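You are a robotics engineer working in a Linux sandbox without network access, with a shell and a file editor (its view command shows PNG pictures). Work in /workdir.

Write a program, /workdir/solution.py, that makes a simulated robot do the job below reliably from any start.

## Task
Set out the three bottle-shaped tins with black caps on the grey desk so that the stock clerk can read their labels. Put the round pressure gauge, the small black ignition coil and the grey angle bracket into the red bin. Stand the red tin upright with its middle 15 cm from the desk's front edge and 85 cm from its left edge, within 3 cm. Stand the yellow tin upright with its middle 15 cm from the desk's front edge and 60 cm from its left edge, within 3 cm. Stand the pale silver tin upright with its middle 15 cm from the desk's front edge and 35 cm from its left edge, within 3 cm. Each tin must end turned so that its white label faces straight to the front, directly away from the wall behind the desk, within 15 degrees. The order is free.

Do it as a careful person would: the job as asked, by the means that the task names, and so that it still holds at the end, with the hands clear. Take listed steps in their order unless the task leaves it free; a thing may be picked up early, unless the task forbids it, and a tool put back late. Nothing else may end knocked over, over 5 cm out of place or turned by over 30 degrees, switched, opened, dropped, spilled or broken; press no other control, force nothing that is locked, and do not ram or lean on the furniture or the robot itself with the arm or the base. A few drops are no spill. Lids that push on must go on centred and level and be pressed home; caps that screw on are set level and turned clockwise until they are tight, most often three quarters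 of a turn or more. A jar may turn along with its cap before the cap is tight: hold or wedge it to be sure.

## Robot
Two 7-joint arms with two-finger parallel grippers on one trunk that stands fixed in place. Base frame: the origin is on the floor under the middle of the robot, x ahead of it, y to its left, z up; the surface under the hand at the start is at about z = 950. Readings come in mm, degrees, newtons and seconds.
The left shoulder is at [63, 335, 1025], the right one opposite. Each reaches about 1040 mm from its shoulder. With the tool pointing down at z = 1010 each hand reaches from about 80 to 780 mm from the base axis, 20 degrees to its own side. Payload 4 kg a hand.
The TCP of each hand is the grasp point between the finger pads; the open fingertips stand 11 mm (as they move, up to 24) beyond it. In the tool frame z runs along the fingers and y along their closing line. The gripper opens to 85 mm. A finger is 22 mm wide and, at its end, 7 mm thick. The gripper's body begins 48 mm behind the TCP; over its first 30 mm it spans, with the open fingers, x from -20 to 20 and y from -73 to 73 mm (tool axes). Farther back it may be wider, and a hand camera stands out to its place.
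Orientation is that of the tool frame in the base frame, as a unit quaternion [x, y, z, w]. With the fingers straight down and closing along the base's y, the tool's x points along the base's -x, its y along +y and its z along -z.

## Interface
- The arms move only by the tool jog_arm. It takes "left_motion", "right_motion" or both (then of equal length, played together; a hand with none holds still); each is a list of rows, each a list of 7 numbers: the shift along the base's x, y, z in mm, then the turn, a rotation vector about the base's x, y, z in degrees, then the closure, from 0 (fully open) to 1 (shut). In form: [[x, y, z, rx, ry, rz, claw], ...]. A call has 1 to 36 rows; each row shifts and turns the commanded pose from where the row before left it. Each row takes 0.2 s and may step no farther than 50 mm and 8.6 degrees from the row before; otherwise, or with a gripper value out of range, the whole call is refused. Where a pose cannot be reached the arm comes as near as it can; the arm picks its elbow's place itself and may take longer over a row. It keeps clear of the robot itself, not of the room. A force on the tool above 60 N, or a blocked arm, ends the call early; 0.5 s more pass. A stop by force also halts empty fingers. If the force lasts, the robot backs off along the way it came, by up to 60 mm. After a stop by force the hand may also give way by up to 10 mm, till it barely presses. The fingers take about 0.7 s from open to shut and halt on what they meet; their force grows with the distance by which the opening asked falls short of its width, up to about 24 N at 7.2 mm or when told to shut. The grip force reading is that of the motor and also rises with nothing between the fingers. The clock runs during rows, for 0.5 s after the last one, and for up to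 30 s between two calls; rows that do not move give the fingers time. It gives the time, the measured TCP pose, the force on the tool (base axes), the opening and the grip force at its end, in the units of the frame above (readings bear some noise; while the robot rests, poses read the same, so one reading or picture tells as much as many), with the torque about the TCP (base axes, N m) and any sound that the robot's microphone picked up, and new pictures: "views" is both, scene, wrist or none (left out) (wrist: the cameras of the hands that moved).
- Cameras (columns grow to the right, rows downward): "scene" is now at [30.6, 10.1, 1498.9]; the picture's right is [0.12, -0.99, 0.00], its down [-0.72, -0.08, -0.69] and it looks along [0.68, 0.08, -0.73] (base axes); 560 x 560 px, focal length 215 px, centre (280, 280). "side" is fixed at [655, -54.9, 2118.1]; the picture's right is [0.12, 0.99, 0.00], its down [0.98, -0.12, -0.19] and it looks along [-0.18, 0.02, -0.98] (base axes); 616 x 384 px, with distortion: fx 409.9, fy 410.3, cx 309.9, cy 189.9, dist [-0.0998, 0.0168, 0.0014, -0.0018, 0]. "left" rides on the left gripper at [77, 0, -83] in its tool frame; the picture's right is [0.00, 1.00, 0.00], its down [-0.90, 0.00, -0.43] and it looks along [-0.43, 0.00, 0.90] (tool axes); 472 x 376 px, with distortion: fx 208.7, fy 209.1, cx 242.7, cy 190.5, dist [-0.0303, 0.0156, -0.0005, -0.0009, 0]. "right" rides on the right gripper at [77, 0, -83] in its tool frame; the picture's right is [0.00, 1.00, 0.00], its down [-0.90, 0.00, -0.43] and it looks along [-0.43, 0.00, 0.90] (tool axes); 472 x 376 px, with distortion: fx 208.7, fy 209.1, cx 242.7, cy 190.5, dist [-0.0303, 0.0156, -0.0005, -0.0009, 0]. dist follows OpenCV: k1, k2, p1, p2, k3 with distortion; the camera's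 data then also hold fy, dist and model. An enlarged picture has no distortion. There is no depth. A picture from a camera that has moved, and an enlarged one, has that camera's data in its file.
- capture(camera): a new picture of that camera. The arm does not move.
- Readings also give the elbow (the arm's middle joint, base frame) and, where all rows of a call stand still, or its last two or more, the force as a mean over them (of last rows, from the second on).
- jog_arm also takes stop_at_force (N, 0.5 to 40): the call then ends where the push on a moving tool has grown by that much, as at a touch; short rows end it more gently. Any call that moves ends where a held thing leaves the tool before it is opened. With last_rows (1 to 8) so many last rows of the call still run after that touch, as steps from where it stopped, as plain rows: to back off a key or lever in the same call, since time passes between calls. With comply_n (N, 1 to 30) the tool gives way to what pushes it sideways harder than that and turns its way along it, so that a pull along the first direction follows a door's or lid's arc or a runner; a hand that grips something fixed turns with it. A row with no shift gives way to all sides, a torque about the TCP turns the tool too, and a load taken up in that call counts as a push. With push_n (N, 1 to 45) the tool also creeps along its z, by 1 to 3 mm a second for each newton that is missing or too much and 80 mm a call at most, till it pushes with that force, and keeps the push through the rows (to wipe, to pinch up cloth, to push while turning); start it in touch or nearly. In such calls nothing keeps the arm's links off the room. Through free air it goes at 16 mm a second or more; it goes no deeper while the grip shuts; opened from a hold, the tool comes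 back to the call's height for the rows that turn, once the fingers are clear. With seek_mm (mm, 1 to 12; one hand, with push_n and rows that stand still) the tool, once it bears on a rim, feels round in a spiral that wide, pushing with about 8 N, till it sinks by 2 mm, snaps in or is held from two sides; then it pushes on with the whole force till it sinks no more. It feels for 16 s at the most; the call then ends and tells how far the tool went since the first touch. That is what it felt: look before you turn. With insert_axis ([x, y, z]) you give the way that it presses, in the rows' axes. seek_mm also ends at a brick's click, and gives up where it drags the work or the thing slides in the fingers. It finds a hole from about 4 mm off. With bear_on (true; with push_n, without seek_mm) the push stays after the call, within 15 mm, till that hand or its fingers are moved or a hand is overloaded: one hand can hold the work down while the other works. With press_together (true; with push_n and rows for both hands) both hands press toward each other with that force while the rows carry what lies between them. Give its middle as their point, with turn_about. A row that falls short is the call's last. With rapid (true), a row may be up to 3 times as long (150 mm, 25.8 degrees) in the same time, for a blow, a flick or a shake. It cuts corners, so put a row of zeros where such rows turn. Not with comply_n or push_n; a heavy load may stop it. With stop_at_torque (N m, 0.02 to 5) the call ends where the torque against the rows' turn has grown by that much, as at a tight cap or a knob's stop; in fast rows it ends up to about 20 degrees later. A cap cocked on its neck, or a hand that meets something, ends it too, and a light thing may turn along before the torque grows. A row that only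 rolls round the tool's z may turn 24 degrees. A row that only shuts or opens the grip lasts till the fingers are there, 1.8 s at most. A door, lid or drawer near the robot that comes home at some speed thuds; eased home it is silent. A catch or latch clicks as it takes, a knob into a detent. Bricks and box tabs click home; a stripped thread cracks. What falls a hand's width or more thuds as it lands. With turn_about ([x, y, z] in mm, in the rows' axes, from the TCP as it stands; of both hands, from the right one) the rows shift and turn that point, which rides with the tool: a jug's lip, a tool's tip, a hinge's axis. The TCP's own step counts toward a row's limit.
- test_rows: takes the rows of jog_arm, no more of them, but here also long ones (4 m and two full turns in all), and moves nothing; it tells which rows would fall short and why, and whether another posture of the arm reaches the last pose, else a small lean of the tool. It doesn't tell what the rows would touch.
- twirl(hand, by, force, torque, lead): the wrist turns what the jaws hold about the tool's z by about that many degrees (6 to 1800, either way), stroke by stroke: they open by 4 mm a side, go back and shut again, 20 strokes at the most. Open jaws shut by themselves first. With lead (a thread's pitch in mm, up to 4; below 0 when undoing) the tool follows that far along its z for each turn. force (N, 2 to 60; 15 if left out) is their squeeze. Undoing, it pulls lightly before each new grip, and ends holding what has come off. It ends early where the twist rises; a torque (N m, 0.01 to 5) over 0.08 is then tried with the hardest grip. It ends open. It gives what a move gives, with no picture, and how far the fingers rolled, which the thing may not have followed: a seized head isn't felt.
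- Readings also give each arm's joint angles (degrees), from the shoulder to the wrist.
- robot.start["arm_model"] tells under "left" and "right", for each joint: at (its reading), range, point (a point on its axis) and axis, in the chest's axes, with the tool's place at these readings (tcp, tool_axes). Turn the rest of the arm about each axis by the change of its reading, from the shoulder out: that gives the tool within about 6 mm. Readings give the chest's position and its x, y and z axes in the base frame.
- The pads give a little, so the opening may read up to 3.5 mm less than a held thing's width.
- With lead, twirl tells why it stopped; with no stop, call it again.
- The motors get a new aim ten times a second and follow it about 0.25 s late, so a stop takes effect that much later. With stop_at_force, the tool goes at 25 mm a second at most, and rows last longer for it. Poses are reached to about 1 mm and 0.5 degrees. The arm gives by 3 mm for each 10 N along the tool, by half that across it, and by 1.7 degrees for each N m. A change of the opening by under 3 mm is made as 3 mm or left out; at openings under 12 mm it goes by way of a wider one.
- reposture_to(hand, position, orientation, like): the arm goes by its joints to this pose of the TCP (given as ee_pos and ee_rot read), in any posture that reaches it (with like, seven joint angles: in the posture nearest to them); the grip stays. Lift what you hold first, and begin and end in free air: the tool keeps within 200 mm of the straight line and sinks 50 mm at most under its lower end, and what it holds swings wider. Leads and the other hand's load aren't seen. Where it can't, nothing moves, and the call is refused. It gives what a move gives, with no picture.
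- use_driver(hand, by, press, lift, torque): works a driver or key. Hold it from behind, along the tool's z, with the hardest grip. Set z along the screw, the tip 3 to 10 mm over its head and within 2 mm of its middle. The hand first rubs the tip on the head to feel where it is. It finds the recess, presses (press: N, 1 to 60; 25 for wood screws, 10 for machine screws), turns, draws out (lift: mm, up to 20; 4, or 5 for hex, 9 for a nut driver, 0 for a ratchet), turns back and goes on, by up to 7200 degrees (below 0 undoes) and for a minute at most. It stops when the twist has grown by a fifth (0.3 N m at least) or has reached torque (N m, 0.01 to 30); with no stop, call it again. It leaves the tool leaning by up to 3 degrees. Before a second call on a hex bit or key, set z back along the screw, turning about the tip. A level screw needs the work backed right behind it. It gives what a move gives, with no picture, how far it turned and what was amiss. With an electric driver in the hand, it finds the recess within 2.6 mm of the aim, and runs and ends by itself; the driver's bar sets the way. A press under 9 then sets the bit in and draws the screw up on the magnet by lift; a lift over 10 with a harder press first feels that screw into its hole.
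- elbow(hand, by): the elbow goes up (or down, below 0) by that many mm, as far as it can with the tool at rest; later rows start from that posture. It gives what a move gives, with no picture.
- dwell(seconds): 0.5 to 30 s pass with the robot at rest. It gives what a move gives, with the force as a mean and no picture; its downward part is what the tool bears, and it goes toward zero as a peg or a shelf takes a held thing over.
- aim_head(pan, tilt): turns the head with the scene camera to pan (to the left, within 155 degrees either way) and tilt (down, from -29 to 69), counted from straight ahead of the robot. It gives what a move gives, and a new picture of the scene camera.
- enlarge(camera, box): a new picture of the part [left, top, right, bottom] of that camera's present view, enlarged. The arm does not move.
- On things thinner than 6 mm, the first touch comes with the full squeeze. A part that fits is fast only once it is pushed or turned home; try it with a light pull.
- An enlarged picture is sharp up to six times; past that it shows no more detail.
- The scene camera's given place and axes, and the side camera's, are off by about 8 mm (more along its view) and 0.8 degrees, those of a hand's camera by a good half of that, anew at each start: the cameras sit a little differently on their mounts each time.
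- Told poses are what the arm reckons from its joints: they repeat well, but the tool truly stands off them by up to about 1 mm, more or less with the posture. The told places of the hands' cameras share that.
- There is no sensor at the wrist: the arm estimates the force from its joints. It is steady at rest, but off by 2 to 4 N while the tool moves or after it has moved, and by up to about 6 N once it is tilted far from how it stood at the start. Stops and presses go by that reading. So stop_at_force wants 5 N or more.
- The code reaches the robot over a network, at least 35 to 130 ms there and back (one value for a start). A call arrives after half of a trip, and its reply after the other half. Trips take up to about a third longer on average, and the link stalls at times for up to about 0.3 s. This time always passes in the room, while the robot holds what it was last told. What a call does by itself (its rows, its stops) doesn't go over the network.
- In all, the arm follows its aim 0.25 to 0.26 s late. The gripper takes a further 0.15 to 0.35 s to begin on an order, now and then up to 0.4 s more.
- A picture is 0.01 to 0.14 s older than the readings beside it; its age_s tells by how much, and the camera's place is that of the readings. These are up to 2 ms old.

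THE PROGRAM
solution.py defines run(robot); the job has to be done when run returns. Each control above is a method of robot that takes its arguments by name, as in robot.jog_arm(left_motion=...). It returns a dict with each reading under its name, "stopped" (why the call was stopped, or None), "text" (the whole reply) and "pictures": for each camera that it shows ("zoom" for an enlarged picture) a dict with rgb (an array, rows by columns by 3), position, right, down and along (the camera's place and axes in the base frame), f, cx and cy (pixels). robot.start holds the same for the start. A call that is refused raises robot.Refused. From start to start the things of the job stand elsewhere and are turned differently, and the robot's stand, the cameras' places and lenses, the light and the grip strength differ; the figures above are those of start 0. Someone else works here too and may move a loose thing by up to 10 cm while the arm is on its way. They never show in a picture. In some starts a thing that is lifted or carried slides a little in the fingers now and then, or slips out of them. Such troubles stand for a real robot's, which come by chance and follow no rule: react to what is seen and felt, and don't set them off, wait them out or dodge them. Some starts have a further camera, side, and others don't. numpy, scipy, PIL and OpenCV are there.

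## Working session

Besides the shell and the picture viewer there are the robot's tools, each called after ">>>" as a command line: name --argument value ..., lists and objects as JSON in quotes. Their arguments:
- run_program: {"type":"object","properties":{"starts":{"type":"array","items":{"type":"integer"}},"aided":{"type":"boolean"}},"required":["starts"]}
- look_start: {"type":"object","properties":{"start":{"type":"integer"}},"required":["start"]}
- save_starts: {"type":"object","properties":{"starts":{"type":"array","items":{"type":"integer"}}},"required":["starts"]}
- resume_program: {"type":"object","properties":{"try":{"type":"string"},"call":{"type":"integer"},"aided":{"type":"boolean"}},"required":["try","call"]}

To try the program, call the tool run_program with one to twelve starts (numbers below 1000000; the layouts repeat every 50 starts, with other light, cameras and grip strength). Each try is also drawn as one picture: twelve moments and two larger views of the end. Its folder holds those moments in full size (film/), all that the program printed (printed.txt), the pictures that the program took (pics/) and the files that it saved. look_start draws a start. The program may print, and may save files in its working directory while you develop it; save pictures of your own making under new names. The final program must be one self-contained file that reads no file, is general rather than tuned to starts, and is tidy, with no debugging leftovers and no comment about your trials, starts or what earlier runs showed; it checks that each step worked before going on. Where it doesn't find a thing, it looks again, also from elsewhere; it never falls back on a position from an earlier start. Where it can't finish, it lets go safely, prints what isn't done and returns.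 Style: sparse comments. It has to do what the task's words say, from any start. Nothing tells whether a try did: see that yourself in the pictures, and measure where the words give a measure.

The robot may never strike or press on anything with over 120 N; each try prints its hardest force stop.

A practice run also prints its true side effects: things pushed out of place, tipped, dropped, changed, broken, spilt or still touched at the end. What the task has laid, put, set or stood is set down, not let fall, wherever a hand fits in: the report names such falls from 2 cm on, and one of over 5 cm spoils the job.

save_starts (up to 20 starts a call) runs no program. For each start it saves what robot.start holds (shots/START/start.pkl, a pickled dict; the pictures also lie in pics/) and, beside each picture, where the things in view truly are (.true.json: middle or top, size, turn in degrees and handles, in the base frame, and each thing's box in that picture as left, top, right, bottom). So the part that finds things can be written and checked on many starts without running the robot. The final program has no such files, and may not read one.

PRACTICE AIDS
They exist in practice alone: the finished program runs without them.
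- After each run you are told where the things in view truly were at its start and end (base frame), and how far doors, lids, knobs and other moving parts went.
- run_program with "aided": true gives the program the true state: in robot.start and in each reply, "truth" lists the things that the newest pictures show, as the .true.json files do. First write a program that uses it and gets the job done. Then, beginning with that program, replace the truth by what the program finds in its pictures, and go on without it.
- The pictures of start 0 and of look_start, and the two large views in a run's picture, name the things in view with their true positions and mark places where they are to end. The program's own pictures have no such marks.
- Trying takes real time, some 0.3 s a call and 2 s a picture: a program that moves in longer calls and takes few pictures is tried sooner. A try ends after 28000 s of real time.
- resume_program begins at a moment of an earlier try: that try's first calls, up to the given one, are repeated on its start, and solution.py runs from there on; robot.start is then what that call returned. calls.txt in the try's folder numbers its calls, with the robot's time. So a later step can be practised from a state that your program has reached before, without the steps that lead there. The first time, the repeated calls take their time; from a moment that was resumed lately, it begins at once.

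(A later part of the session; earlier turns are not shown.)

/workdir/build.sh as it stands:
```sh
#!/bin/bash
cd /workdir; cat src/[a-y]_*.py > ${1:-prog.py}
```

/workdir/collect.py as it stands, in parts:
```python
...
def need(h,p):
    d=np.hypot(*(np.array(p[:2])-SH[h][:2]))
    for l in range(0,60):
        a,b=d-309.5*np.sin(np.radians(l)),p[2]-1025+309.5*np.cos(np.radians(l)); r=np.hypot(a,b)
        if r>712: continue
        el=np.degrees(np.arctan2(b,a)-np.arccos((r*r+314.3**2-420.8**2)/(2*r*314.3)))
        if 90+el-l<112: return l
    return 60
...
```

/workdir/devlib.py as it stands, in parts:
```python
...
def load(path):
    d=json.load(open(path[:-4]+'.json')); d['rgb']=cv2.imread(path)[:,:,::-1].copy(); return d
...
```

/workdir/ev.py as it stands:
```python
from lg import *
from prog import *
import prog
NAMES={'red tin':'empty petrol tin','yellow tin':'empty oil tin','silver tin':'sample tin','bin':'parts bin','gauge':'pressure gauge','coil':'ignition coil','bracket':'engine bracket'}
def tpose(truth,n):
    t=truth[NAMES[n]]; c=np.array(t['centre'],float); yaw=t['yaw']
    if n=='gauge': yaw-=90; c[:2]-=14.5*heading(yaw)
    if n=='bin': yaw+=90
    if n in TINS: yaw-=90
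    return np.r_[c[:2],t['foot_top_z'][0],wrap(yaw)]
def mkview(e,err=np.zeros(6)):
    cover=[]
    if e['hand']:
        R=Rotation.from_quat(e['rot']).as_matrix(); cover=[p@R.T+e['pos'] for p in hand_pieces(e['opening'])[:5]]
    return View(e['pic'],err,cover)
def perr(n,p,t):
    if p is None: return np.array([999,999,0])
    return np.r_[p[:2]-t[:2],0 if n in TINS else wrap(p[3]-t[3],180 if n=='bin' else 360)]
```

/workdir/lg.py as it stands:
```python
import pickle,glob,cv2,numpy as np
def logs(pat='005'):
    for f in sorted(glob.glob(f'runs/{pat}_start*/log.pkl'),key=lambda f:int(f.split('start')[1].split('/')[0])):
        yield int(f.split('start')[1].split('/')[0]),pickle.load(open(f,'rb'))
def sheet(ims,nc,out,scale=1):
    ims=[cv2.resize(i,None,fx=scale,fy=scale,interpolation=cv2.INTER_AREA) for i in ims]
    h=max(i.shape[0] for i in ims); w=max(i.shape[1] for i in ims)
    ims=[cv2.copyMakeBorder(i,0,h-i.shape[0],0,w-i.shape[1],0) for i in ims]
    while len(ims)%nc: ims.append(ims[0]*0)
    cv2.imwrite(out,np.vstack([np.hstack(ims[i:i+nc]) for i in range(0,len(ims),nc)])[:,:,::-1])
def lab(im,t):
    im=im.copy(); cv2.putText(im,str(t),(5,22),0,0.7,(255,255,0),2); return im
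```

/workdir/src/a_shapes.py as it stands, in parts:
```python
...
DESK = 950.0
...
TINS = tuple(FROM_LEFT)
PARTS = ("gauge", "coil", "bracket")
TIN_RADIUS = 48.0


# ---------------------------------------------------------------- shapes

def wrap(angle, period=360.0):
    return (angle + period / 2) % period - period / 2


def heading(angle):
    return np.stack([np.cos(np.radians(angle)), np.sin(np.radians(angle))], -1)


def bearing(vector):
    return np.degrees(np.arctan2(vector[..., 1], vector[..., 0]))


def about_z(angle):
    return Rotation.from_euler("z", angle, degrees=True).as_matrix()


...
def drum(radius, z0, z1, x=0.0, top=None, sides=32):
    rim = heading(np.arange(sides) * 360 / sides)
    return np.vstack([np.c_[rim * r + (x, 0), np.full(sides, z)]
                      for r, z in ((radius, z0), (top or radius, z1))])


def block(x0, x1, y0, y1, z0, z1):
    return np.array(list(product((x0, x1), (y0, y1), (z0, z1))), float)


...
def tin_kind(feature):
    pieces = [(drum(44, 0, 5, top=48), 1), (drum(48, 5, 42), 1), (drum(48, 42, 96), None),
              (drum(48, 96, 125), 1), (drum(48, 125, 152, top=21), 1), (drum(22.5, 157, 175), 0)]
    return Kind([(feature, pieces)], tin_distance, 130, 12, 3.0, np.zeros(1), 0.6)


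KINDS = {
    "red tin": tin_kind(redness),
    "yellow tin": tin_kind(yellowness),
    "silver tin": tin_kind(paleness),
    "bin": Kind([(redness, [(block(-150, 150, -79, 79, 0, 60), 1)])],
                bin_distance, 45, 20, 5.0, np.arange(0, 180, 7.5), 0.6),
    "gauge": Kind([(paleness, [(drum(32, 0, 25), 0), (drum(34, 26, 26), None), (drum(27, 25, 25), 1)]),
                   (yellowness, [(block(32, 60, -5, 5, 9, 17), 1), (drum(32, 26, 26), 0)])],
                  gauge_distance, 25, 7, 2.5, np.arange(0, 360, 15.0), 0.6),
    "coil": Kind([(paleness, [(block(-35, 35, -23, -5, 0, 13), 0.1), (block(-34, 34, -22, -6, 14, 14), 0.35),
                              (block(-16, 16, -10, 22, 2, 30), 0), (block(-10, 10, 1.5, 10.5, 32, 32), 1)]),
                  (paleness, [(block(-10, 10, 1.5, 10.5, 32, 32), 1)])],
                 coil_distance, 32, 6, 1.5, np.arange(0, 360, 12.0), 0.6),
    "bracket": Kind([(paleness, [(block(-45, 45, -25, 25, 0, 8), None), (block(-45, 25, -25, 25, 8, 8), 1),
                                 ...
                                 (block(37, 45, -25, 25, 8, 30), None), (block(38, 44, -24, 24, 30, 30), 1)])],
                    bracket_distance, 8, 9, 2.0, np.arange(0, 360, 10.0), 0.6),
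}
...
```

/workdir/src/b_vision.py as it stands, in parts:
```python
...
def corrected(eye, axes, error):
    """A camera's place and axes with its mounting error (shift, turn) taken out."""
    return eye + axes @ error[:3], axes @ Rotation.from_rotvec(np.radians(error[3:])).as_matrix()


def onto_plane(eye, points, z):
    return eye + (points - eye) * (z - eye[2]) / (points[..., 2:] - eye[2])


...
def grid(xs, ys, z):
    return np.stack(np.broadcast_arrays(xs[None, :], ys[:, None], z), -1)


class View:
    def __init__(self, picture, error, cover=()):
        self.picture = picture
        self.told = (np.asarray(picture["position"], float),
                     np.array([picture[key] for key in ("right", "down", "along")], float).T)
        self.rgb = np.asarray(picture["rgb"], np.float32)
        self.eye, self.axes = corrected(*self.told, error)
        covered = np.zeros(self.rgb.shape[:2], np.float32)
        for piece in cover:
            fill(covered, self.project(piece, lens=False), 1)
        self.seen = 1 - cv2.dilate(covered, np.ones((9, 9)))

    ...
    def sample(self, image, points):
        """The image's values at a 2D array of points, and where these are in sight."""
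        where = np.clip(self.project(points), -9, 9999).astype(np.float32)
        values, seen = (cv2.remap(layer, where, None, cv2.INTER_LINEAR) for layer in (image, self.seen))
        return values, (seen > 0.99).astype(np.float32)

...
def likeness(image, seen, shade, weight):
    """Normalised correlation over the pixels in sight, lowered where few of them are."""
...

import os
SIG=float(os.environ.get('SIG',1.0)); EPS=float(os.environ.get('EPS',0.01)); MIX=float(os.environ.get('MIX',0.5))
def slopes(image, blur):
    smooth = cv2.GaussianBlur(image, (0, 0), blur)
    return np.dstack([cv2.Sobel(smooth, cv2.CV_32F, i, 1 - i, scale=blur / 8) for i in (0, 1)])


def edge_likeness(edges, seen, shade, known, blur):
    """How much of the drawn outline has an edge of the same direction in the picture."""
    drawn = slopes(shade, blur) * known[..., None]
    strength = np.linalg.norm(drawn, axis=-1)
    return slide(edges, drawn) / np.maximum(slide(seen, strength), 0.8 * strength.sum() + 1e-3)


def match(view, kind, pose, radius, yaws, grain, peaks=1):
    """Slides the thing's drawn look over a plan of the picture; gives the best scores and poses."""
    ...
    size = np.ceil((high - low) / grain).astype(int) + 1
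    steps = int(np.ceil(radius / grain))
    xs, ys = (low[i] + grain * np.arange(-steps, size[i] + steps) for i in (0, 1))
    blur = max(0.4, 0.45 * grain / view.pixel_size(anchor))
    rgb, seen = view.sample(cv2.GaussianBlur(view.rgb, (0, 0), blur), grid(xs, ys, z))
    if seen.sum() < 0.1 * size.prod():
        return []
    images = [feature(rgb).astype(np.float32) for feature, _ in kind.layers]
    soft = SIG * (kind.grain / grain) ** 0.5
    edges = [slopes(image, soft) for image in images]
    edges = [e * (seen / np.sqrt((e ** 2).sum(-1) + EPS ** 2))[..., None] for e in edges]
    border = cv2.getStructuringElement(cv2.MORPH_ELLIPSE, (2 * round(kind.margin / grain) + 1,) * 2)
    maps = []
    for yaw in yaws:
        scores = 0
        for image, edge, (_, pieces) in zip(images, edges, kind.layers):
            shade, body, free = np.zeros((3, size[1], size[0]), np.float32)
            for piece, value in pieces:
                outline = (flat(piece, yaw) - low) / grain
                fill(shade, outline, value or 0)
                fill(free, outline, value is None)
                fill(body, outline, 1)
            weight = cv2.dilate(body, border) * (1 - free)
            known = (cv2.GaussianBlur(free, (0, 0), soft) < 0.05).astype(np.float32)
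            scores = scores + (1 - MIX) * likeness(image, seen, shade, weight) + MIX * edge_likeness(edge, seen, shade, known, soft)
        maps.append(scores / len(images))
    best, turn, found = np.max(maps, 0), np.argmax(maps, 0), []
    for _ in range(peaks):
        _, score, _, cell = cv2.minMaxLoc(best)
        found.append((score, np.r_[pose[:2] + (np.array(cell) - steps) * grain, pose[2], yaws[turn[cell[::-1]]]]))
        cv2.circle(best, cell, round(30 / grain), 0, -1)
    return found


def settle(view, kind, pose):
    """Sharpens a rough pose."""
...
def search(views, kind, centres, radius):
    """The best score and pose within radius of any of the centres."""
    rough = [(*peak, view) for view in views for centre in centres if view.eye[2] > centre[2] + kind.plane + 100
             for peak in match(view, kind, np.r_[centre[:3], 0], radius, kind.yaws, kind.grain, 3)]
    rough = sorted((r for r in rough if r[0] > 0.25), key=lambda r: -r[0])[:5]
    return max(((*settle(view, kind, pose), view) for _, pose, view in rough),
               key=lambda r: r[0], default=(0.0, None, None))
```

View /workdir/v/edges.png

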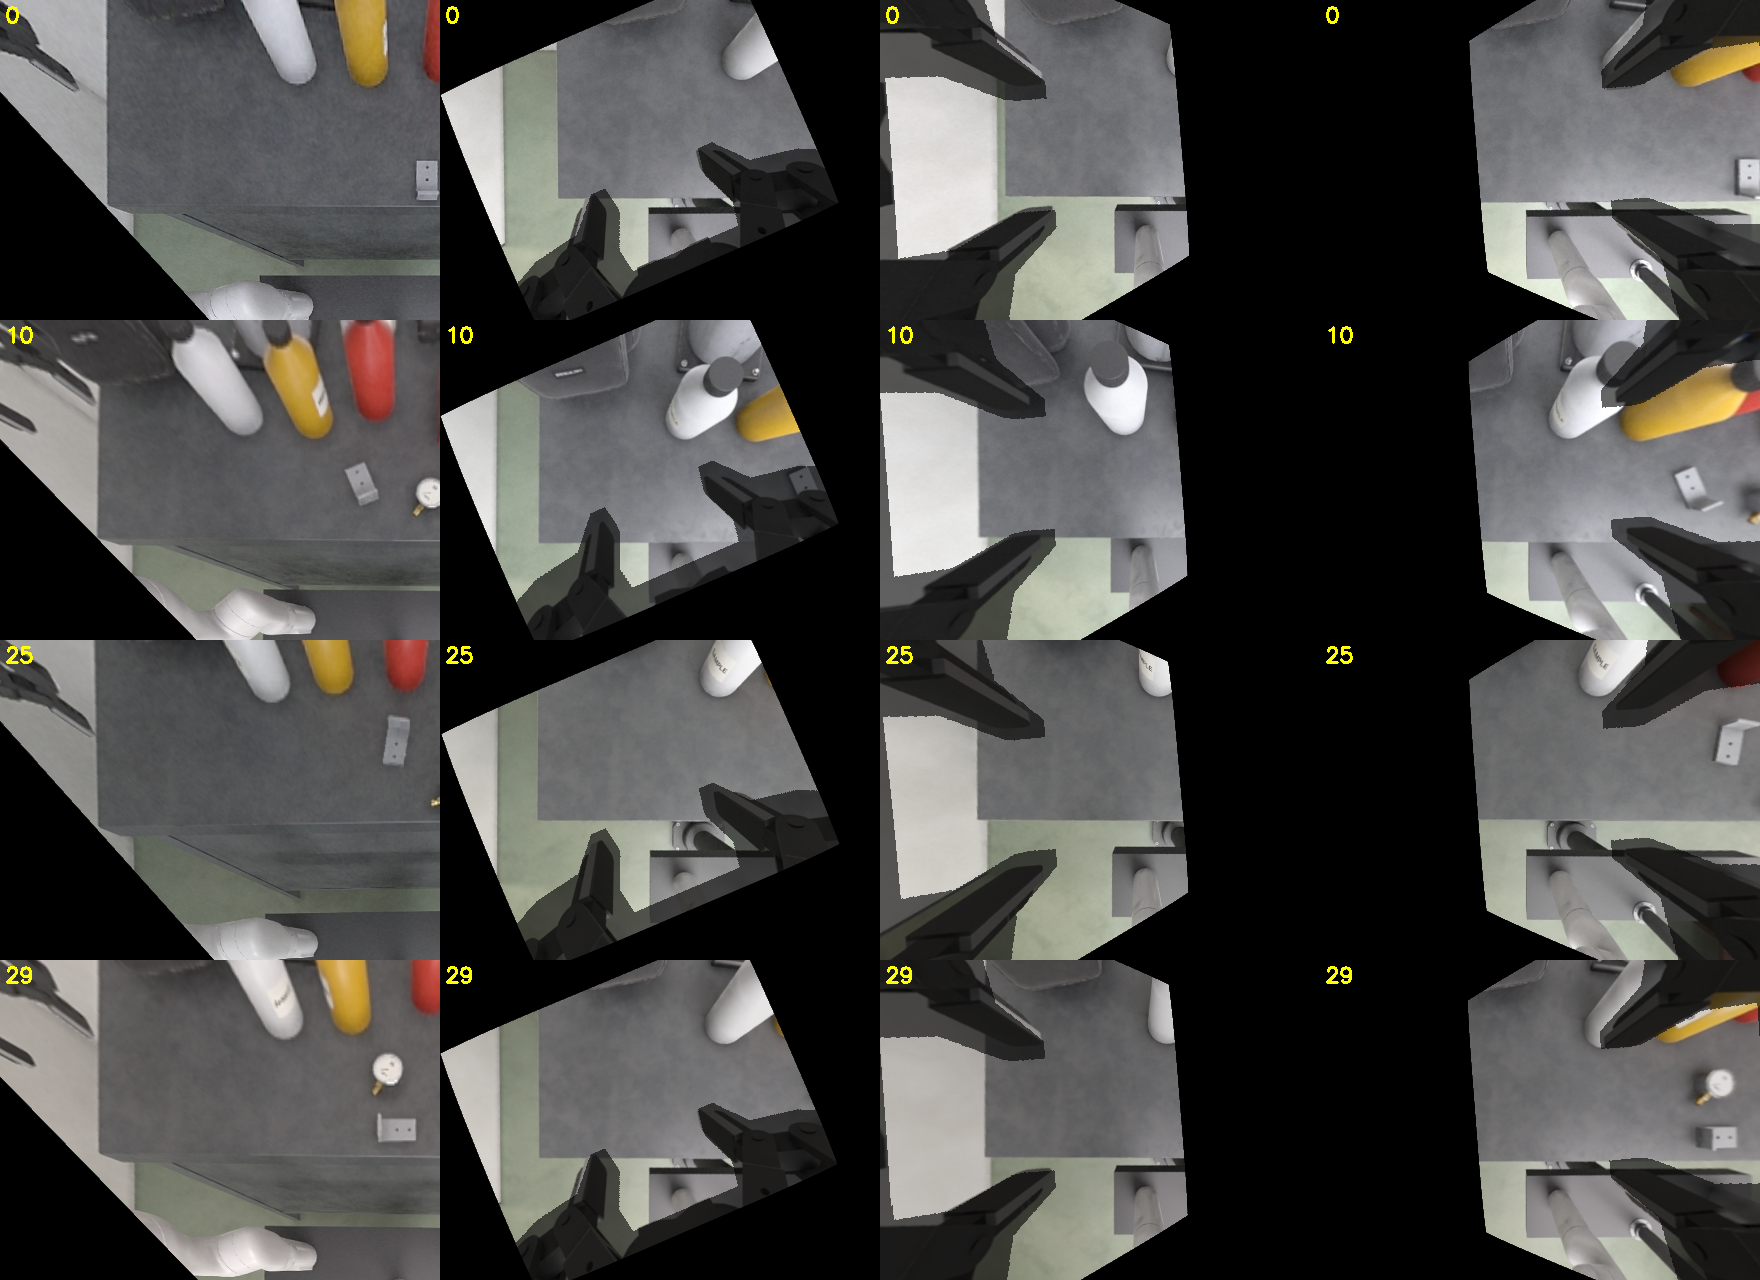

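```bash
cd /workdir && ls shots/0 shots/0/pics && cat > t9.py <<'E'
import json,glob,numpy as np,collections
rel=collections.defaultdict(list)
for s in range(30):
    T={}
    for f in glob.glob(f'shots/{s}/**/*.true.json',recursive=True):
        d=json.load(open(f)); d=d if isinstance(d,list) else d.get('things',d)
        for t in d: T[t['name']]=t
    if s==0: print(list(T))
    r=[k for k in T if 'ruck' in k]
    if not r: continue
    c0=np.array(T[r[0]]['centre'][:2])-(403,-202)
    for k,t in T.items():
        if 'centre' in t: rel[k].append(np.r_[np.array(t['centre'][:2])-c0,t['yaw'],t['size']])
for k,v in rel.items():
    v=np.array(v); print('%-24s n=%2d x %4d..%4d y %5d..%5d yaw %4d..%4d size %s'%(k,len(v),v[:,0].min(),v[:,0].max(),v[:,1].min(),v[:,1].max(),v[:,2].min(),v[:,2].max(),v[0,3:]))
E
python t9.py
```

```text
shots/0:
pics
start.pkl

shots/0/pics:
000_left.json
000_left.png
000_left.true.json
000_right.json
000_right.png
000_right.true.json
000_scene.json
000_scene.png
000_scene.true.json
000_side.json
000_side.png
000_side.true.json
['pressure gauge', 'parts bin', 'ignition coil', 'engine bracket', 'empty petrol tin', 'empty oil tin', 'sample tin', 'empty oil tin cap', 'empty petrol tin cap', 'sample tin cap', 'end cover']
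```

```bash
cd /workdir && ls runs; ls runs/005_start0; python - <<'E'
import pickle,glob,json,collections,numpy as np
names=collections.Counter()
for f in glob.glob('shots/*/pics/*.true.json'):
    d=json.load(open(f)); d=d if isinstance(d,list) else d.get('things',d)
    for t in d: names[t['name']]+=1
print(names)
from lg import *
for s,L in logs():
    T=L[-1]['truth']; print(s,[(k,T[k].get('centre',T[k].get('top'))[:2]) for k in T if k in('grey desk','end cover','pliers') or 'sack' in k or 'pump' in k or 'seal' in k])
E
```

```text
003_start2
004_start2
005_start0
005_start10
005_start12
005_start14
005_start17
005_start22
005_start25
005_start27
005_start29
005_start4
005_start7
005_start9
calls.txt
film
film.png
log.pkl
pics
printed.txt
solution.py
Counter({'pressure gauge': 120, 'parts bin': 120, 'ignition coil': 120, 'engine bracket': 120, 'empty petrol tin': 120, 'empty oil tin': 120, 'sample tin': 120, 'empty oil tin cap': 120, 'sample tin cap': 120, 'empty petrol tin cap': 120, 'end cover': 108, 'grey desk': 88, 'seal box': 64, 'pump body': 32, 'silencer': 12, 'pliers': 4})
0 [('end cover', [534.0, -533.0]), ('seal box', [462.0, -695.0]), ('rucksack', [815.0, 497.0]), ('grey desk', [650.0, -110.0]), ('pump body', [893.0, -660.0]), ('pliers', [669.0, -727.0])]
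4 [('grey desk', [600.0, -60.0]), ('end cover', [398.0, -483.0]), ('pump body', [734.0, 215.0]), ('seal box', [739.0, -9.0]), ('rucksack', [679.0, 548.0]), ('pliers', [533.0, -677.0])]
7 [('end cover', [497.0, -533.0]), ('seal box', [837.0, -59.0]), ('rucksack', [778.0, 498.0]), ('grey desk', [650.0, -110.0]), ('pump body', [833.0, 165.0]), ('pliers', [632.0, -727.0])]
9 [('grey desk', [600.0, -110.0]), ('end cover', [512.0, -533.0]), ('seal box', [853.0, -59.0]), ('rucksack', [793.0, 498.0]), ('pump body', [848.0, 165.0]), ('pliers', [647.0, -727.0])]
10 [('grey desk', [600.0, -60.0]), ('end cover', [422.0, -400.0]), ('pump body', [758.0, 298.0]), ('seal box', [763.0, 74.0]), ('rucksack', [703.0, 631.0]), ('pliers', [557.0, -594.0])]
12 [('grey desk', [600.0, -160.0]), ('end cover', [385.0, -583.0]), ('pump body', [721.0, 115.0]), ('seal box', [726.0, -109.0]), ('rucksack', [666.0, 448.0]), ('pliers', [520.0, -777.0])]
14 [('grey desk', [700.0, -60.0]), ('seal box', [915.0, -9.0]), ('end cover', [574.0, -483.0]), ('pump body', [933.0, -610.0]), ('rucksack', [855.0, 548.0]), ('pliers', [709.0, -677.0])]
17 [('grey desk', [600.0, -110.0]), ('pump body', [781.0, -593.0]), ('seal box', [351.0, -628.0]), ('end cover', [422.0, -467.0]), ('rucksack', [703.0, 564.0]), ('pliers', [557.0, -661.0])]
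22 [('grey desk', [650.0, -110.0]), ('end cover', [472.0, -496.0]), ('seal box', [401.0, -657.0]), ('rucksack', [753.0, 535.0]), ('pliers', [607.0, -690.0]), ('pump body', [831.0, -623.0])]
25 [('grey desk', [700.0, -60.0]), ('seal box', [929.0, -9.0]), ('end cover', [589.0, -483.0]), ('pump body', [924.0, 215.0]), ('rucksack', [870.0, 547.0]), ('pliers', [724.0, -677.0])]
27 [('grey desk', [650.0, -110.0]), ('end cover', [472.0, -501.0]), ('seal box', [821.0, -401.0]), ('pliers', [607.0, -695.0]), ('rucksack', [753.0, 530.0]), ('pump body', [831.0, -628.0])]
29 [('grey desk', [650.0, -60.0]), ('end cover', [523.0, -483.0]), ('seal box', [451.0, -645.0]), ('pliers', [658.0, -677.0]), ('rucksack', [804.0, 547.0]), ('pump body', [858.0, 215.0])]
```

```bash
cd /workdir && python - <<'E'
s=open('src/a_shapes.py').read()
s=s.replace('''[(drum(32, 0, 25), 0), (drum(34, 26, 26), None), (drum(27, 25, 25), 1)]''','''[(drum(32, 0, 25), 0), (drum(31, 25, 25), 0.7), (drum(27, 25, 25), 1)]''')
s=s.replace('''[(block(-35, 35, -23, -5, 0, 13), 0.1), (block(-34, 34, -22, -6, 14, 14), 0.35),
                              (block(-16, 16, -10, 22, 2, 30), 0), (block(-10, 10, 1.5, 10.5, 32, 32), 1)]''','''[(block(-35, 35, -23, -5, 0, 13), -0.1), (block(-34, 34, -22, -6, 14, 14), 0.35),
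                              (block(16, 34, 10, 19, 14, 22), -0.2), (block(-16, 16, -10, 22, 2, 29), -0.25),
                              (block(-10, 10, 1.5, 10.5, 32, 32), 1)]''')
open('src/a_shapes.py','w').write(s)
E
./build.sh; export OMP_NUM_THREADS=1; (MIX=0.5 python t4.py coi,sil,red > /tmp/m0.txt) & (MIX=0.5 python t4.py gau,bra,bin > /tmp/m1.txt); wait; cat /tmp/m0.txt /tmp/m1.txt
```

```text
('red tin', 'head') true [0.75 0.75 0.83 0.86] false [0.49 0.52 0.53] flip 0 miss 0
('red tin', 'wrist') true [0.83 0.87 0.91 0.96] false [0.32 0.33 0.33] flip 0 miss 0
('silver tin', 'head') true [0.78 0.84 0.93 0.94] false [0.45 0.48 0.5 ] flip 0 miss 0
('silver tin', 'wrist') true [0.6  0.71 0.78 0.82] false [0.4  0.41 0.44] flip 0 miss 0
('coil', 'head') true [0.72 0.73 0.76 0.8 ] false [0.58 0.59 0.62] flip 0 miss 0
('coil', 'wrist') true [0.67 0.68 0.73 0.83] false [0.54 0.54 0.54] flip 0 miss 0
('bin', 'head') true [0.73 0.8  0.85 0.92] false [0.52 0.55 0.59] flip 0 miss 0
('bin', 'wrist') true [0.75 0.8  0.82 0.86] false [0.   0.41 0.42] flip 0 miss 0
('gauge', 'head') true [0.79 0.82 0.85 0.91] false [0.6  0.61 0.63] flip 0 miss 0
('gauge', 'wrist') true [0.77 0.77 0.85 0.92] false [0.59 0.59 0.67] flip 0 miss 0
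('bracket', 'head') true [0.87 0.88 0.91 0.92] false [0.57 0.58 0.59] flip 0 miss 0
('bracket', 'wrist') true [0.8  0.83 0.88 0.92] false [0.55 0.65 0.65] flip 0 miss 0
```

>>> look_start --start 10

```text
time: 0.0
left_ee_pos: [400.4, 226.4, 1151.3]
left_ee_rot: [0.0, 1.0, -0.001, 0.0]
left_contact_force: [0.0, 0.0, 0.0]
left_torque: [0.0, 0.0, 0.0]
left_opening: 85.3
left_grip_force: 0.0
left_joint angles: [-20.3, 9.0, -44.5, 80.1, 6.2, 93.4, 156.5]
left_elbow: [115.1, 357.8, 1441.0]
right_ee_pos: [354.5, -123.6, 1150.8]
right_ee_rot: [-0.001, 1.0, 0.0, -0.001]
right_contact_force: [0.0, 0.0, 0.0]
right_torque: [0.0, 0.0, 0.0]
right_opening: 85.3
right_grip_force: 0.1
right_joint angles: [22.5, 6.8, -14.3, 80.2, 1.6, 93.2, 143.5]
right_elbow: [106.8, -317.1, 1443.0]
chest position: [-0.1, 0.1, 1024.9]
chest axes: [[1.0, 0.0, 0.0], [0.0, 1.0, 0.0], [0.0, 0.0, 1.0]]
head pan, tilt: [-3.4, 47.0]
pictures: runs/006_start10/pics/000_scene.png, runs/006_start10/pics/000_right.png, runs/006_start10/pics/000_left.png, runs/006_start10/pics/000_side.png
```

View /workdir/runs/006_start10/pics/000_side.png

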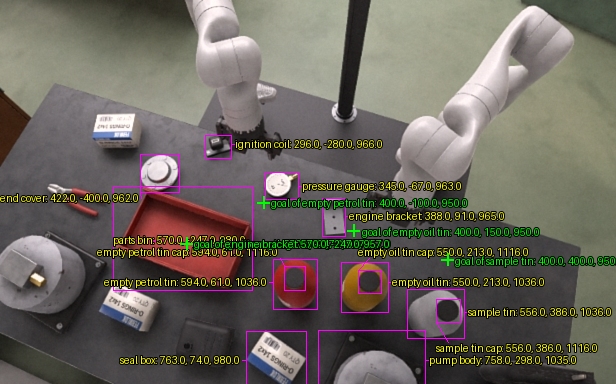

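```bash
cd /workdir && python - <<'E'
s=open('src/b_vision.py').read()
a=s.index('import os'); b=s.index('def slopes')
s=s[:a]+s[b:]
s=s.replace('soft = SIG * (kind.grain / grain) ** 0.5','soft = (kind.grain / grain) ** 0.5').replace('EPS ** 2','0.01 ** 2')
s=s.replace('''            scores = scores + (1 - MIX) * likeness(image, seen, shade, weight) + MIX * edge_likeness(edge, seen, shade, known, soft)
        maps.append(scores / len(images))''','''            scores += likeness(image, seen, shade, weight) + edge_likeness(edge, seen, slopes(shade, soft), known)
        maps.append(scores / (2 * len(images)))''')
s=s.replace('''def edge_likeness(edges, seen, shade, known, blur):
    """How much of the drawn outline has an edge of the same direction in the picture."""
    drawn = slopes(shade, blur) * known[..., None]''','''def edge_likeness(edges, seen, drawn, known):
    """How much of the drawn outline has an edge of the same direction in the picture."""
    drawn = drawn * known[..., None]''')
s=s.replace('''    def __init__(self, picture, error, cover=()):
        self.picture = picture''','''    def __init__(self, camera, picture, error, cover=()):
        self.camera, self.picture = camera, picture''')
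s+='''

def mounting_errors(sightings):
    """Fits each camera's mounting error so that its sightings (view, name, point) of a thing agree."""
    cameras, names = list(MOUNT_SPREAD), sorted({name for _, name, _ in sightings})
    spread = np.concatenate([MOUNT_SPREAD[camera] for camera in cameras])
    rays = [(point - view.eye) @ view.axes for view, _, point in sightings]

    def misfit(x):
        errors = dict(zip(cameras, (x[:len(spread)] * spread).reshape(-1, 6)))
        places = dict(zip(names, x[len(spread):].reshape(-1, 2)))
        terms = [x[:len(spread)]]
        for (view, name, point), ray in zip(sightings, rays):
            eye, axes = corrected(*view.told, errors[view.camera])
            seen_at = onto_plane(eye, eye + axes @ ray, point[2])[:2]
            terms.append((seen_at - places[name]) / (0.3 + 0.003 * np.linalg.norm(ray)))
        return np.concatenate(terms)

    guess = [np.median([point[:2] for _, n, point in sightings if n == name], 0) for name in names]
    x = np.r_[np.zeros(len(spread)), np.ravel(guess)]
    for loss in ("soft_l1", "cauchy"):
        x = least_squares(misfit, x, loss=loss, f_scale=2.5).x
    return dict(zip(cameras, (x[:len(spread)] * spread).reshape(-1, 6)))


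def straight_edge(views, angles, across, along):
    """The straight edge at desk height on which the views agree best: (strength, angle, offset)."""
    best = 0.0, 0.0, 0.0
    smooth = [cv2.GaussianBlur(np.log(view.rgb + 10), (0, 0), 0.8) for view in views]
    for angle in angles:
        points = grid(across, along, DESK) @ about_z(angle).T
        votes = count = 0
        for view, image in zip(views, smooth):
            colour, seen = view.sample(image, points)
            step = np.linalg.norm(colour[:, 4:] - colour[:, :-4], axis=-1)
            seen = seen[:, 4:] * seen[:, :-4]
            votes, count = votes + (seen * step ** 2 / (step ** 2 + 0.2 ** 2)).sum(0), count + seen.sum(0)
        strength = votes / (count + len(along) / 2)
        best = max(best, (strength.max(), angle, across[2 + strength.argmax()]))
    return best


def desk_corner(views, near):
    """The pose of the desk's front left corner, with x toward the wall; near is a point on the desk."""
    strength, yaw, front = straight_edge(views, np.arange(-12, 12.1, 0.75),
                                         np.arange(100, near[0] - 100, 2.0), np.arange(-700, 800, 10.0))
    if strength < 0.25:
        return None
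    strength, yaw, front = straight_edge(views, yaw + np.arange(-0.8, 0.81, 0.1),
                                         front + np.arange(-20, 20, 1.5), np.arange(-700, 800, 5.0))
    strength, _, left = straight_edge(views, [yaw + 90], near[1] + np.arange(150, 900, 2.0),
                                      -front - np.arange(10, 220, 4.0))
    if strength < 0.4:
        return None
    return np.r_[about_z(yaw) @ (front, left, DESK), yaw]


def label_direction(view, pose):
    """Which way a tin's label faces, from its line of print; None where no print shows."""
    toward = bearing(view.eye - pose[:3])
    angles = np.arange(-70, 70.1, 0.5)
    heights = np.arange(50, 88.0)
    rim = pose[:2] + TIN_RADIUS * heading(toward + angles)
    points = np.dstack(np.broadcast_arrays(*rim.T, pose[2] + heights[:, None]))
    grey, seen = view.sample(view.rgb[..., 0] + view.rgb[..., 1], points)
    closed = cv2.morphologyEx(cv2.GaussianBlur(grey, (0, 0), 1), cv2.MORPH_CLOSE, np.ones((19, 1)))
    ink = ((1 - grey / (closed + 1)) * seen)[np.abs(heights - PRINT_HEIGHT) < 6].mean(0)
    inked = np.clip(cv2.dilate(cv2.blur(ink[None], (5, 1)), np.ones((1, 9)))[0] / 0.08, 0, 1) - 0.5
    centres = np.arange(-100, 100.1, 0.5)
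    fit = (np.abs(angles - centres[:, None]) <= PRINT_HALF_ANGLE + 3) @ inked
    return toward + centres[fit.argmax()] if fit.max() > 12 else None
'''
open('src/b_vision.py','w').write(s)
s=open('src/a_shapes.py').read()
s=s.replace('TIN_RADIUS = 48.0\n','''TIN_RADIUS = 48.0
PRINT_HEIGHT, PRINT_HALF_ANGLE = 69.0, 31.5
MOUNT_SPREAD = {"scene": (8, 8, 12, 0.8, 0.8, 0.8),
                "left": (4, 4, 8, 0.5, 0.5, 0.5), "right": (4, 4, 8, 0.5, 0.5, 0.5)}
''')
s=s.replace('np.zeros(1), 0.6)','np.zeros(1), 0.57)').replace('7.5), 0.6)','7.5), 0.65)').replace('15.0), 0.6)','15.0), 0.7)').replace('12.0), 0.6)','12.0), 0.63)').replace('10.0), 0.6)','10.0), 0.72)')
open('src/a_shapes.py','w').write(s)
s=open('ev.py').read()
s=s.replace("return View(e['pic'],err,cover)","return View(e['hand'] or 'scene',e['pic'],err[e['hand'] or 'scene'] if isinstance(err,dict) else err,cover)")
open('ev.py','w').write(s)
E
./build.sh; cat > t10.py <<'E'
from ev import *
import time
for s,L in logs():
    t0=time.time()
    T={n:tpose(L[0]['truth'],n) for n in KINDS}
    es=[e for e in L if e['tag']!='head']; err=np.zeros(6)
    for it in range(2):
        S=[]
        for e in es:
            v=mkview(e,err)
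            for n,k in KINDS.items():
                if n=='bin' or v.eye[2]<1050+k.plane: continue
                r=match(v,k,T[n],35 if it==0 else 10,T[n][3:] if n not in TINS else k.yaws,k.grain)
                if not r or r[0][0]<0.3: continue
                sc,p=settle(v,k,r[0][1])
                if sc>k.least: S.append((v,n,p[:3]+(0,0,k.plane)))
        res=lambda c:np.array([p[:2]-T[n][:2] for v,n,p in S if v.camera==c])
        print(s,it,' '.join('%s n=%d rms %.1f max %.1f |'%(c,len(res(c)),np.sqrt((res(c)**2).sum(1).mean()),np.hypot(*res(c).T).max()) for c in MOUNT_SPREAD),end=' ' if it==0 else '\n')
        err=mounting_errors(S)
    vs=[mkview(e,err) for e in L if e['tag'] in ('head','edge','empty petrol tin','parts bin','empty oil tin')]
    c=desk_corner(vs,T['silver tin']); out=[]
    tiles=[mkview(e,err) for e in L if e['tag']=='tile']
    for n in TINS:
        sc,p,v=search(tiles,KINDS[n],[T[n]],20); d=label_direction(v,p); rel=wrap(T[n][3]-bearing(v.eye-p[:3]))
        out.append('%4d:%s'%(rel,'None' if d is None else '%.1f'%wrap(d-T[n][3])))
    print('   corner',c if c is None else c.round(1),out,'%.0fs'%(time.time()-t0),{k:v.round(1).tolist() for k,v in err.items()} if s in (14,25) else '')
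E
python t10.py
```

```text
0 0 scene n=10 rms 14.7 max 17.1 | left n=6 rms 9.5 max 12.6 | right n=15 rms 5.1 max 8.9 | 0 1 scene n=10 rms 3.1 max 5.8 | left n=5 rms 1.4 max 1.8 | right n=14 rms 2.3 max 4.3 |
   corner [301. 697. 950.  -0.] ['-174:None', '  91:None', '-169:None'] 10s 
4 0 scene n=10 rms 14.0 max 18.9 | left n=9 rms 5.0 max 7.5 | right n=14 rms 4.2 max 11.0 | 4 1 scene n=10 rms 3.2 max 4.9 | left n=9 rms 1.7 max 2.3 | right n=15 rms 1.5 max 3.4 |
   corner [ 2.541e+02  7.421e+02  9.500e+02 -2.000e-01] [' -32:-2.6', '  -9:2.7', '-179:None'] 12s 
7 0 scene n=10 rms 6.8 max 8.4 | left n=7 rms 7.9 max 12.9 | right n=11 rms 7.2 max 9.5 | 7 1 scene n=11 rms 2.8 max 3.6 | left n=7 rms 1.8 max 3.2 | right n=13 rms 2.4 max 4.9 |
   corner [ 3.059e+02  6.989e+02  9.500e+02 -4.000e-01] [' 147:None', '  70:2.1', '  92:None'] 11s 
9 0 scene n=9 rms 11.0 max 12.9 | left n=6 rms 6.3 max 10.4 | right n=17 rms 5.7 max 8.4 | 9 1 scene n=9 rms 2.9 max 4.9 | left n=5 rms 0.7 max 1.2 | right n=16 rms 1.9 max 5.2 |
   corner [2.528e+02 6.914e+02 9.500e+02 1.000e-01] [' -69:-2.1', ' -16:-2.4', '-131:None'] 10s 
10 0 scene n=10 rms 4.2 max 5.9 | left n=10 rms 7.4 max 12.7 | right n=10 rms 8.6 max 20.8 | 10 1 scene n=10 rms 2.3 max 3.0 | left n=11 rms 2.0 max 4.2 | right n=11 rms 2.2 max 3.2 |
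   corner [ 2.556e+02  7.465e+02  9.500e+02 -4.000e-01] [' 140:None', '  57:3.4', '-113:None'] 14s 
12 0 scene n=9 rms 8.7 max 10.6 | left n=7 rms 3.5 max 5.3 | right n=13 rms 3.0 max 6.3 | 12 1 scene n=9 rms 1.5 max 2.7 | left n=7 rms 1.3 max 2.4 | right n=13 rms 1.8 max 3.3 |
   corner [255.5 646.  950.   -0. ] ['  83:-6.7', ' -58:-0.8', '  -3:-1.1'] 11s 
14 0 scene n=10 rms 24.1 max 31.0 | left n=6 rms 5.6 max 7.2 | right n=20 rms 7.1 max 13.1 | 14 1 scene n=10 rms 4.4 max 6.7 | left n=5 rms 2.2 max 3.2 | right n=18 rms 1.8 max 3.6 |
   corner [ 3.521e+02  7.418e+02  9.500e+02 -2.000e-01] [' 132:None', '  22:2.3', '-109:None'] 12s {'scene': [-2.7, -2.7, -3.4, 1.0, 0.2, 0.4], 'left': [1.3, 4.7, -3.1, -0.2, 0.2, -0.5], 'right': [-3.8, 2.8, 5.5, 0.1, -0.0, 0.5]}
17 0 scene n=10 rms 9.5 max 13.6 | left n=9 rms 5.6 max 10.1 | right n=14 rms 4.1 max 5.7 | 17 1 scene n=10 rms 3.7 max 5.1 | left n=10 rms 3.1 max 6.3 | right n=14 rms 3.0 max 4.9 |
   corner [ 2.519e+02  6.971e+02  9.500e+02 -2.000e-01] [' -26:-1.2', ' -72:-0.4', ' 118:None'] 12s 
22 0 scene n=10 rms 12.4 max 16.8 | left n=7 rms 7.2 max 14.8 | right n=12 rms 7.1 max 10.0 | 22 1 scene n=10 rms 2.4 max 4.2 | left n=9 rms 1.4 max 2.3 | right n=12 rms 2.0 max 3.1 |
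   corner [ 3.027e+02  6.955e+02  9.500e+02 -1.000e-01] ['-121:None', ' -57:-1.9', ' 146:None'] 13s 
25 0 scene n=10 rms 8.3 max 13.6 | left n=5 rms 8.8 max 17.1 | right n=14 rms 5.3 max 9.9 | 25 1 scene n=10 rms 2.3 max 4.6 | left n=7 rms 3.3 max 6.6 | right n=13 rms 1.8 max 3.4 |
   corner [ 3.536e+02  7.488e+02  9.500e+02 -2.000e-01] [' 117:None', '-170:None', ' -85:-2.8'] 12s {'scene': [-1.7, 0.5, 10.0, 0.3, 0.5, 0.6], 'left': [-0.9, 0.9, 12.6, 0.3, 0.1, -0.0], 'right': [2.1, 0.8, -1.9, -0.2, 0.1, 0.5]}
27 0 scene n=9 rms 13.2 max 17.6 | left n=4 rms 6.7 max 7.4 | right n=12 rms 3.0 max 5.5 | 27 1 scene n=9 rms 2.1 max 3.4 | left n=4 rms 1.7 max 2.6 | right n=14 rms 2.6 max 5.5 |
   corner [ 3.034e+02  6.959e+02  9.500e+02 -2.000e-01] [' -13:-3.2', '-150:None', '  72:1.4'] 11s 
29 0 scene n=8 rms 12.9 max 20.0 | left n=7 rms 6.9 max 9.7 | right n=14 rms 5.7 max 11.5 | 29 1 scene n=8 rms 2.4 max 5.3 | left n=7 rms 1.7 max 2.2 | right n=13 rms 1.8 max 4.7 |
   corner [ 3.034e+02  7.474e+02  9.500e+02 -3.000e-01] ['-127:None', ' -86:-2.3', '  26:0.6'] 10s 
```

```bash
cd /workdir && python - <<'E'
import glob,json,numpy as np
from collect import need
for s in range(30):
    T={t['name']:t for t in json.load(open(f'shots/{s}/pics/000_scene.true.json'))}
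    o=[]
    for n in ['pressure gauge','ignition coil','engine bracket','parts bin']:
        c=np.array(T[n]['centre']); o.append('%3d(%2d)'%(np.hypot(c[0]-62,c[1]+335),need('right',[c[0],c[1],1000 if n!='parts bin' else 1045])))
    for n,h,y in [('empty petrol tin','right',-335),('empty oil tin','left',335),('sample tin','left',335)]:
        c=np.array(T[n]['centre']); o.append('| %3d(%2d)'%(np.hypot(c[0]-62,c[1]-y),need(h,[c[0],c[1],1155])))
    print(s,*o,T['parts bin']['yaw'])
E
```

```text
Traceback (most recent call last):
  File "<stdin>", line 4, in <module>
TypeError: string indices must be integers, not 'str'
```

```bash
cd /workdir && python - <<'E'
import glob,json,numpy as np
from collect import need
for s in range(30):
    d=json.load(open(f'shots/{s}/pics/000_scene.true.json')); d=d.get('things',d)
    T={t['name']:t for t in d}
    o=[]
    for n in ['pressure gauge','ignition coil','engine bracket','parts bin']:
        c=np.array(T[n]['centre']); o.append('%3d(%2d)'%(np.hypot(c[0]-62,c[1]+335),need('right',[c[0],c[1],1000 if n!='parts bin' else 1045])))
    for n,h,y in [('empty petrol tin','right',-335),('empty oil tin','left',335),('sample tin','left',335)]:
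        c=np.array(T[n]['centre']); o.append('| %3d(%2d)'%(np.hypot(c[0]-62,c[1]-y),need(h,[c[0],c[1],1155])))
    print(s,*o,T['parts bin']['yaw'])
E
```

```text
0 344( 0) 343( 0) 399( 0) 621( 0) | 628(12) | 632(13) | 586( 5) 0.0
1 318( 0) 240( 0) 524( 0) 582( 0) | 587( 5) | 609( 9) | 583( 5) 0.0
2 342( 0) 272( 0) 407( 0) 512( 0) | 551( 0) | 529( 0) | 444( 0) 0.0
3 313( 0) 330( 0) 516( 0) 601( 0) | 632(13) | 590( 6) | 547( 0) 0.0
4 292( 0) 218( 0) 614( 0) 484( 0) | 522( 0) | 543( 0) | 495( 0) 0.0
5 411( 0) 370( 0) 590( 0) 558( 0) | 625(12) | 526( 0) | 534( 0) 0.0
6 488( 0) 284( 0) 644( 0) 560( 0) | 665(18) | 584( 5) | 507( 0) 0.0
7 343( 0) 347( 0) 611( 0) 584( 0) | 583( 5) | 629(12) | 574( 3) 0.0
8 429( 0) 318( 0) 478( 0) 577( 0) | 590( 6) | 567( 2) | 499( 0) 0.0
9 369( 0) 341( 0) 519( 0) 489( 0) | 633(13) | 645(15) | 556( 0) 87.0
10 389( 0) 240( 0) 536( 0) 515( 0) | 663(18) | 503( 0) | 496( 0) 0.0
11 342( 0) 247( 0) 382( 0) 563( 0) | 592( 6) | 619(11) | 546( 0) 0.0
12 274( 0) 273( 0) 454( 0) 480( 0) | 471( 0) | 526( 0) | 462( 0) 0.0
13 377( 0) 337( 0) 541( 0) 609( 0) | 569( 2) | 627(12) | 539( 0) 0.0
14 509( 0) 335( 0) 486( 0) 660( 6) | 685(21) | 659(17) | 617(10) 0.0
15 343( 0) 340( 0) 534( 0) 609( 0) | 648(16) | 636(14) | 534( 0) 0.0
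16 435( 0) 374( 0) 614( 0) 572( 0) | 610( 9) | 567( 2) | 564( 1) 0.0
17 398( 0) 280( 0) 540( 0) 543( 0) | 536( 0) | 505( 0) | 448( 0) 2.0
18 355( 0) 289( 0) 440( 0) 510( 0) | 586( 5) | 485( 0) | 452( 0) 0.0
19 364( 0) 287( 0) 610( 0) 519( 0) | 513( 0) | 492( 0) | 460( 0) 0.0
20 481( 0) 408( 0) 556( 0) 638( 2) | 625(12) | 586( 5) | 599( 7) 3.0
21 393( 0) 279( 0) 502( 0) 521( 0) | 587( 5) | 505( 0) | 462( 0) 0.0
22 296( 0) 413( 0) 458( 0) 558( 0) | 579( 4) | 555( 0) | 503( 0) 0.0
23 373( 0) 401( 0) 615( 0) 558( 0) | 584( 5) | 544( 0) | 541( 0) 0.0
24 363( 0) 280( 0) 534( 0) 508( 0) | 540( 0) | 543( 0) | 524( 0) 0.0
25 395( 0) 402( 0) 581( 0) 675( 8) | 727(28) | 676(20) | 635(13) 0.0
26 372( 0) 405( 0) 441( 0) 558( 0) | 636(14) | 581( 4) | 553( 0) 0.0
27 402( 0) 396( 0) 453( 0) 558( 0) | 581( 4) | 623(12) | 570( 2) 0.0
28 439( 0) 420( 0) 463( 0) 558( 0) | 596( 7) | 578( 4) | 524( 0) 0.0
29 560( 0) 297( 0) 456( 0) 601( 0) | 686(21) | 620(11) | 571( 3) 88.0
```

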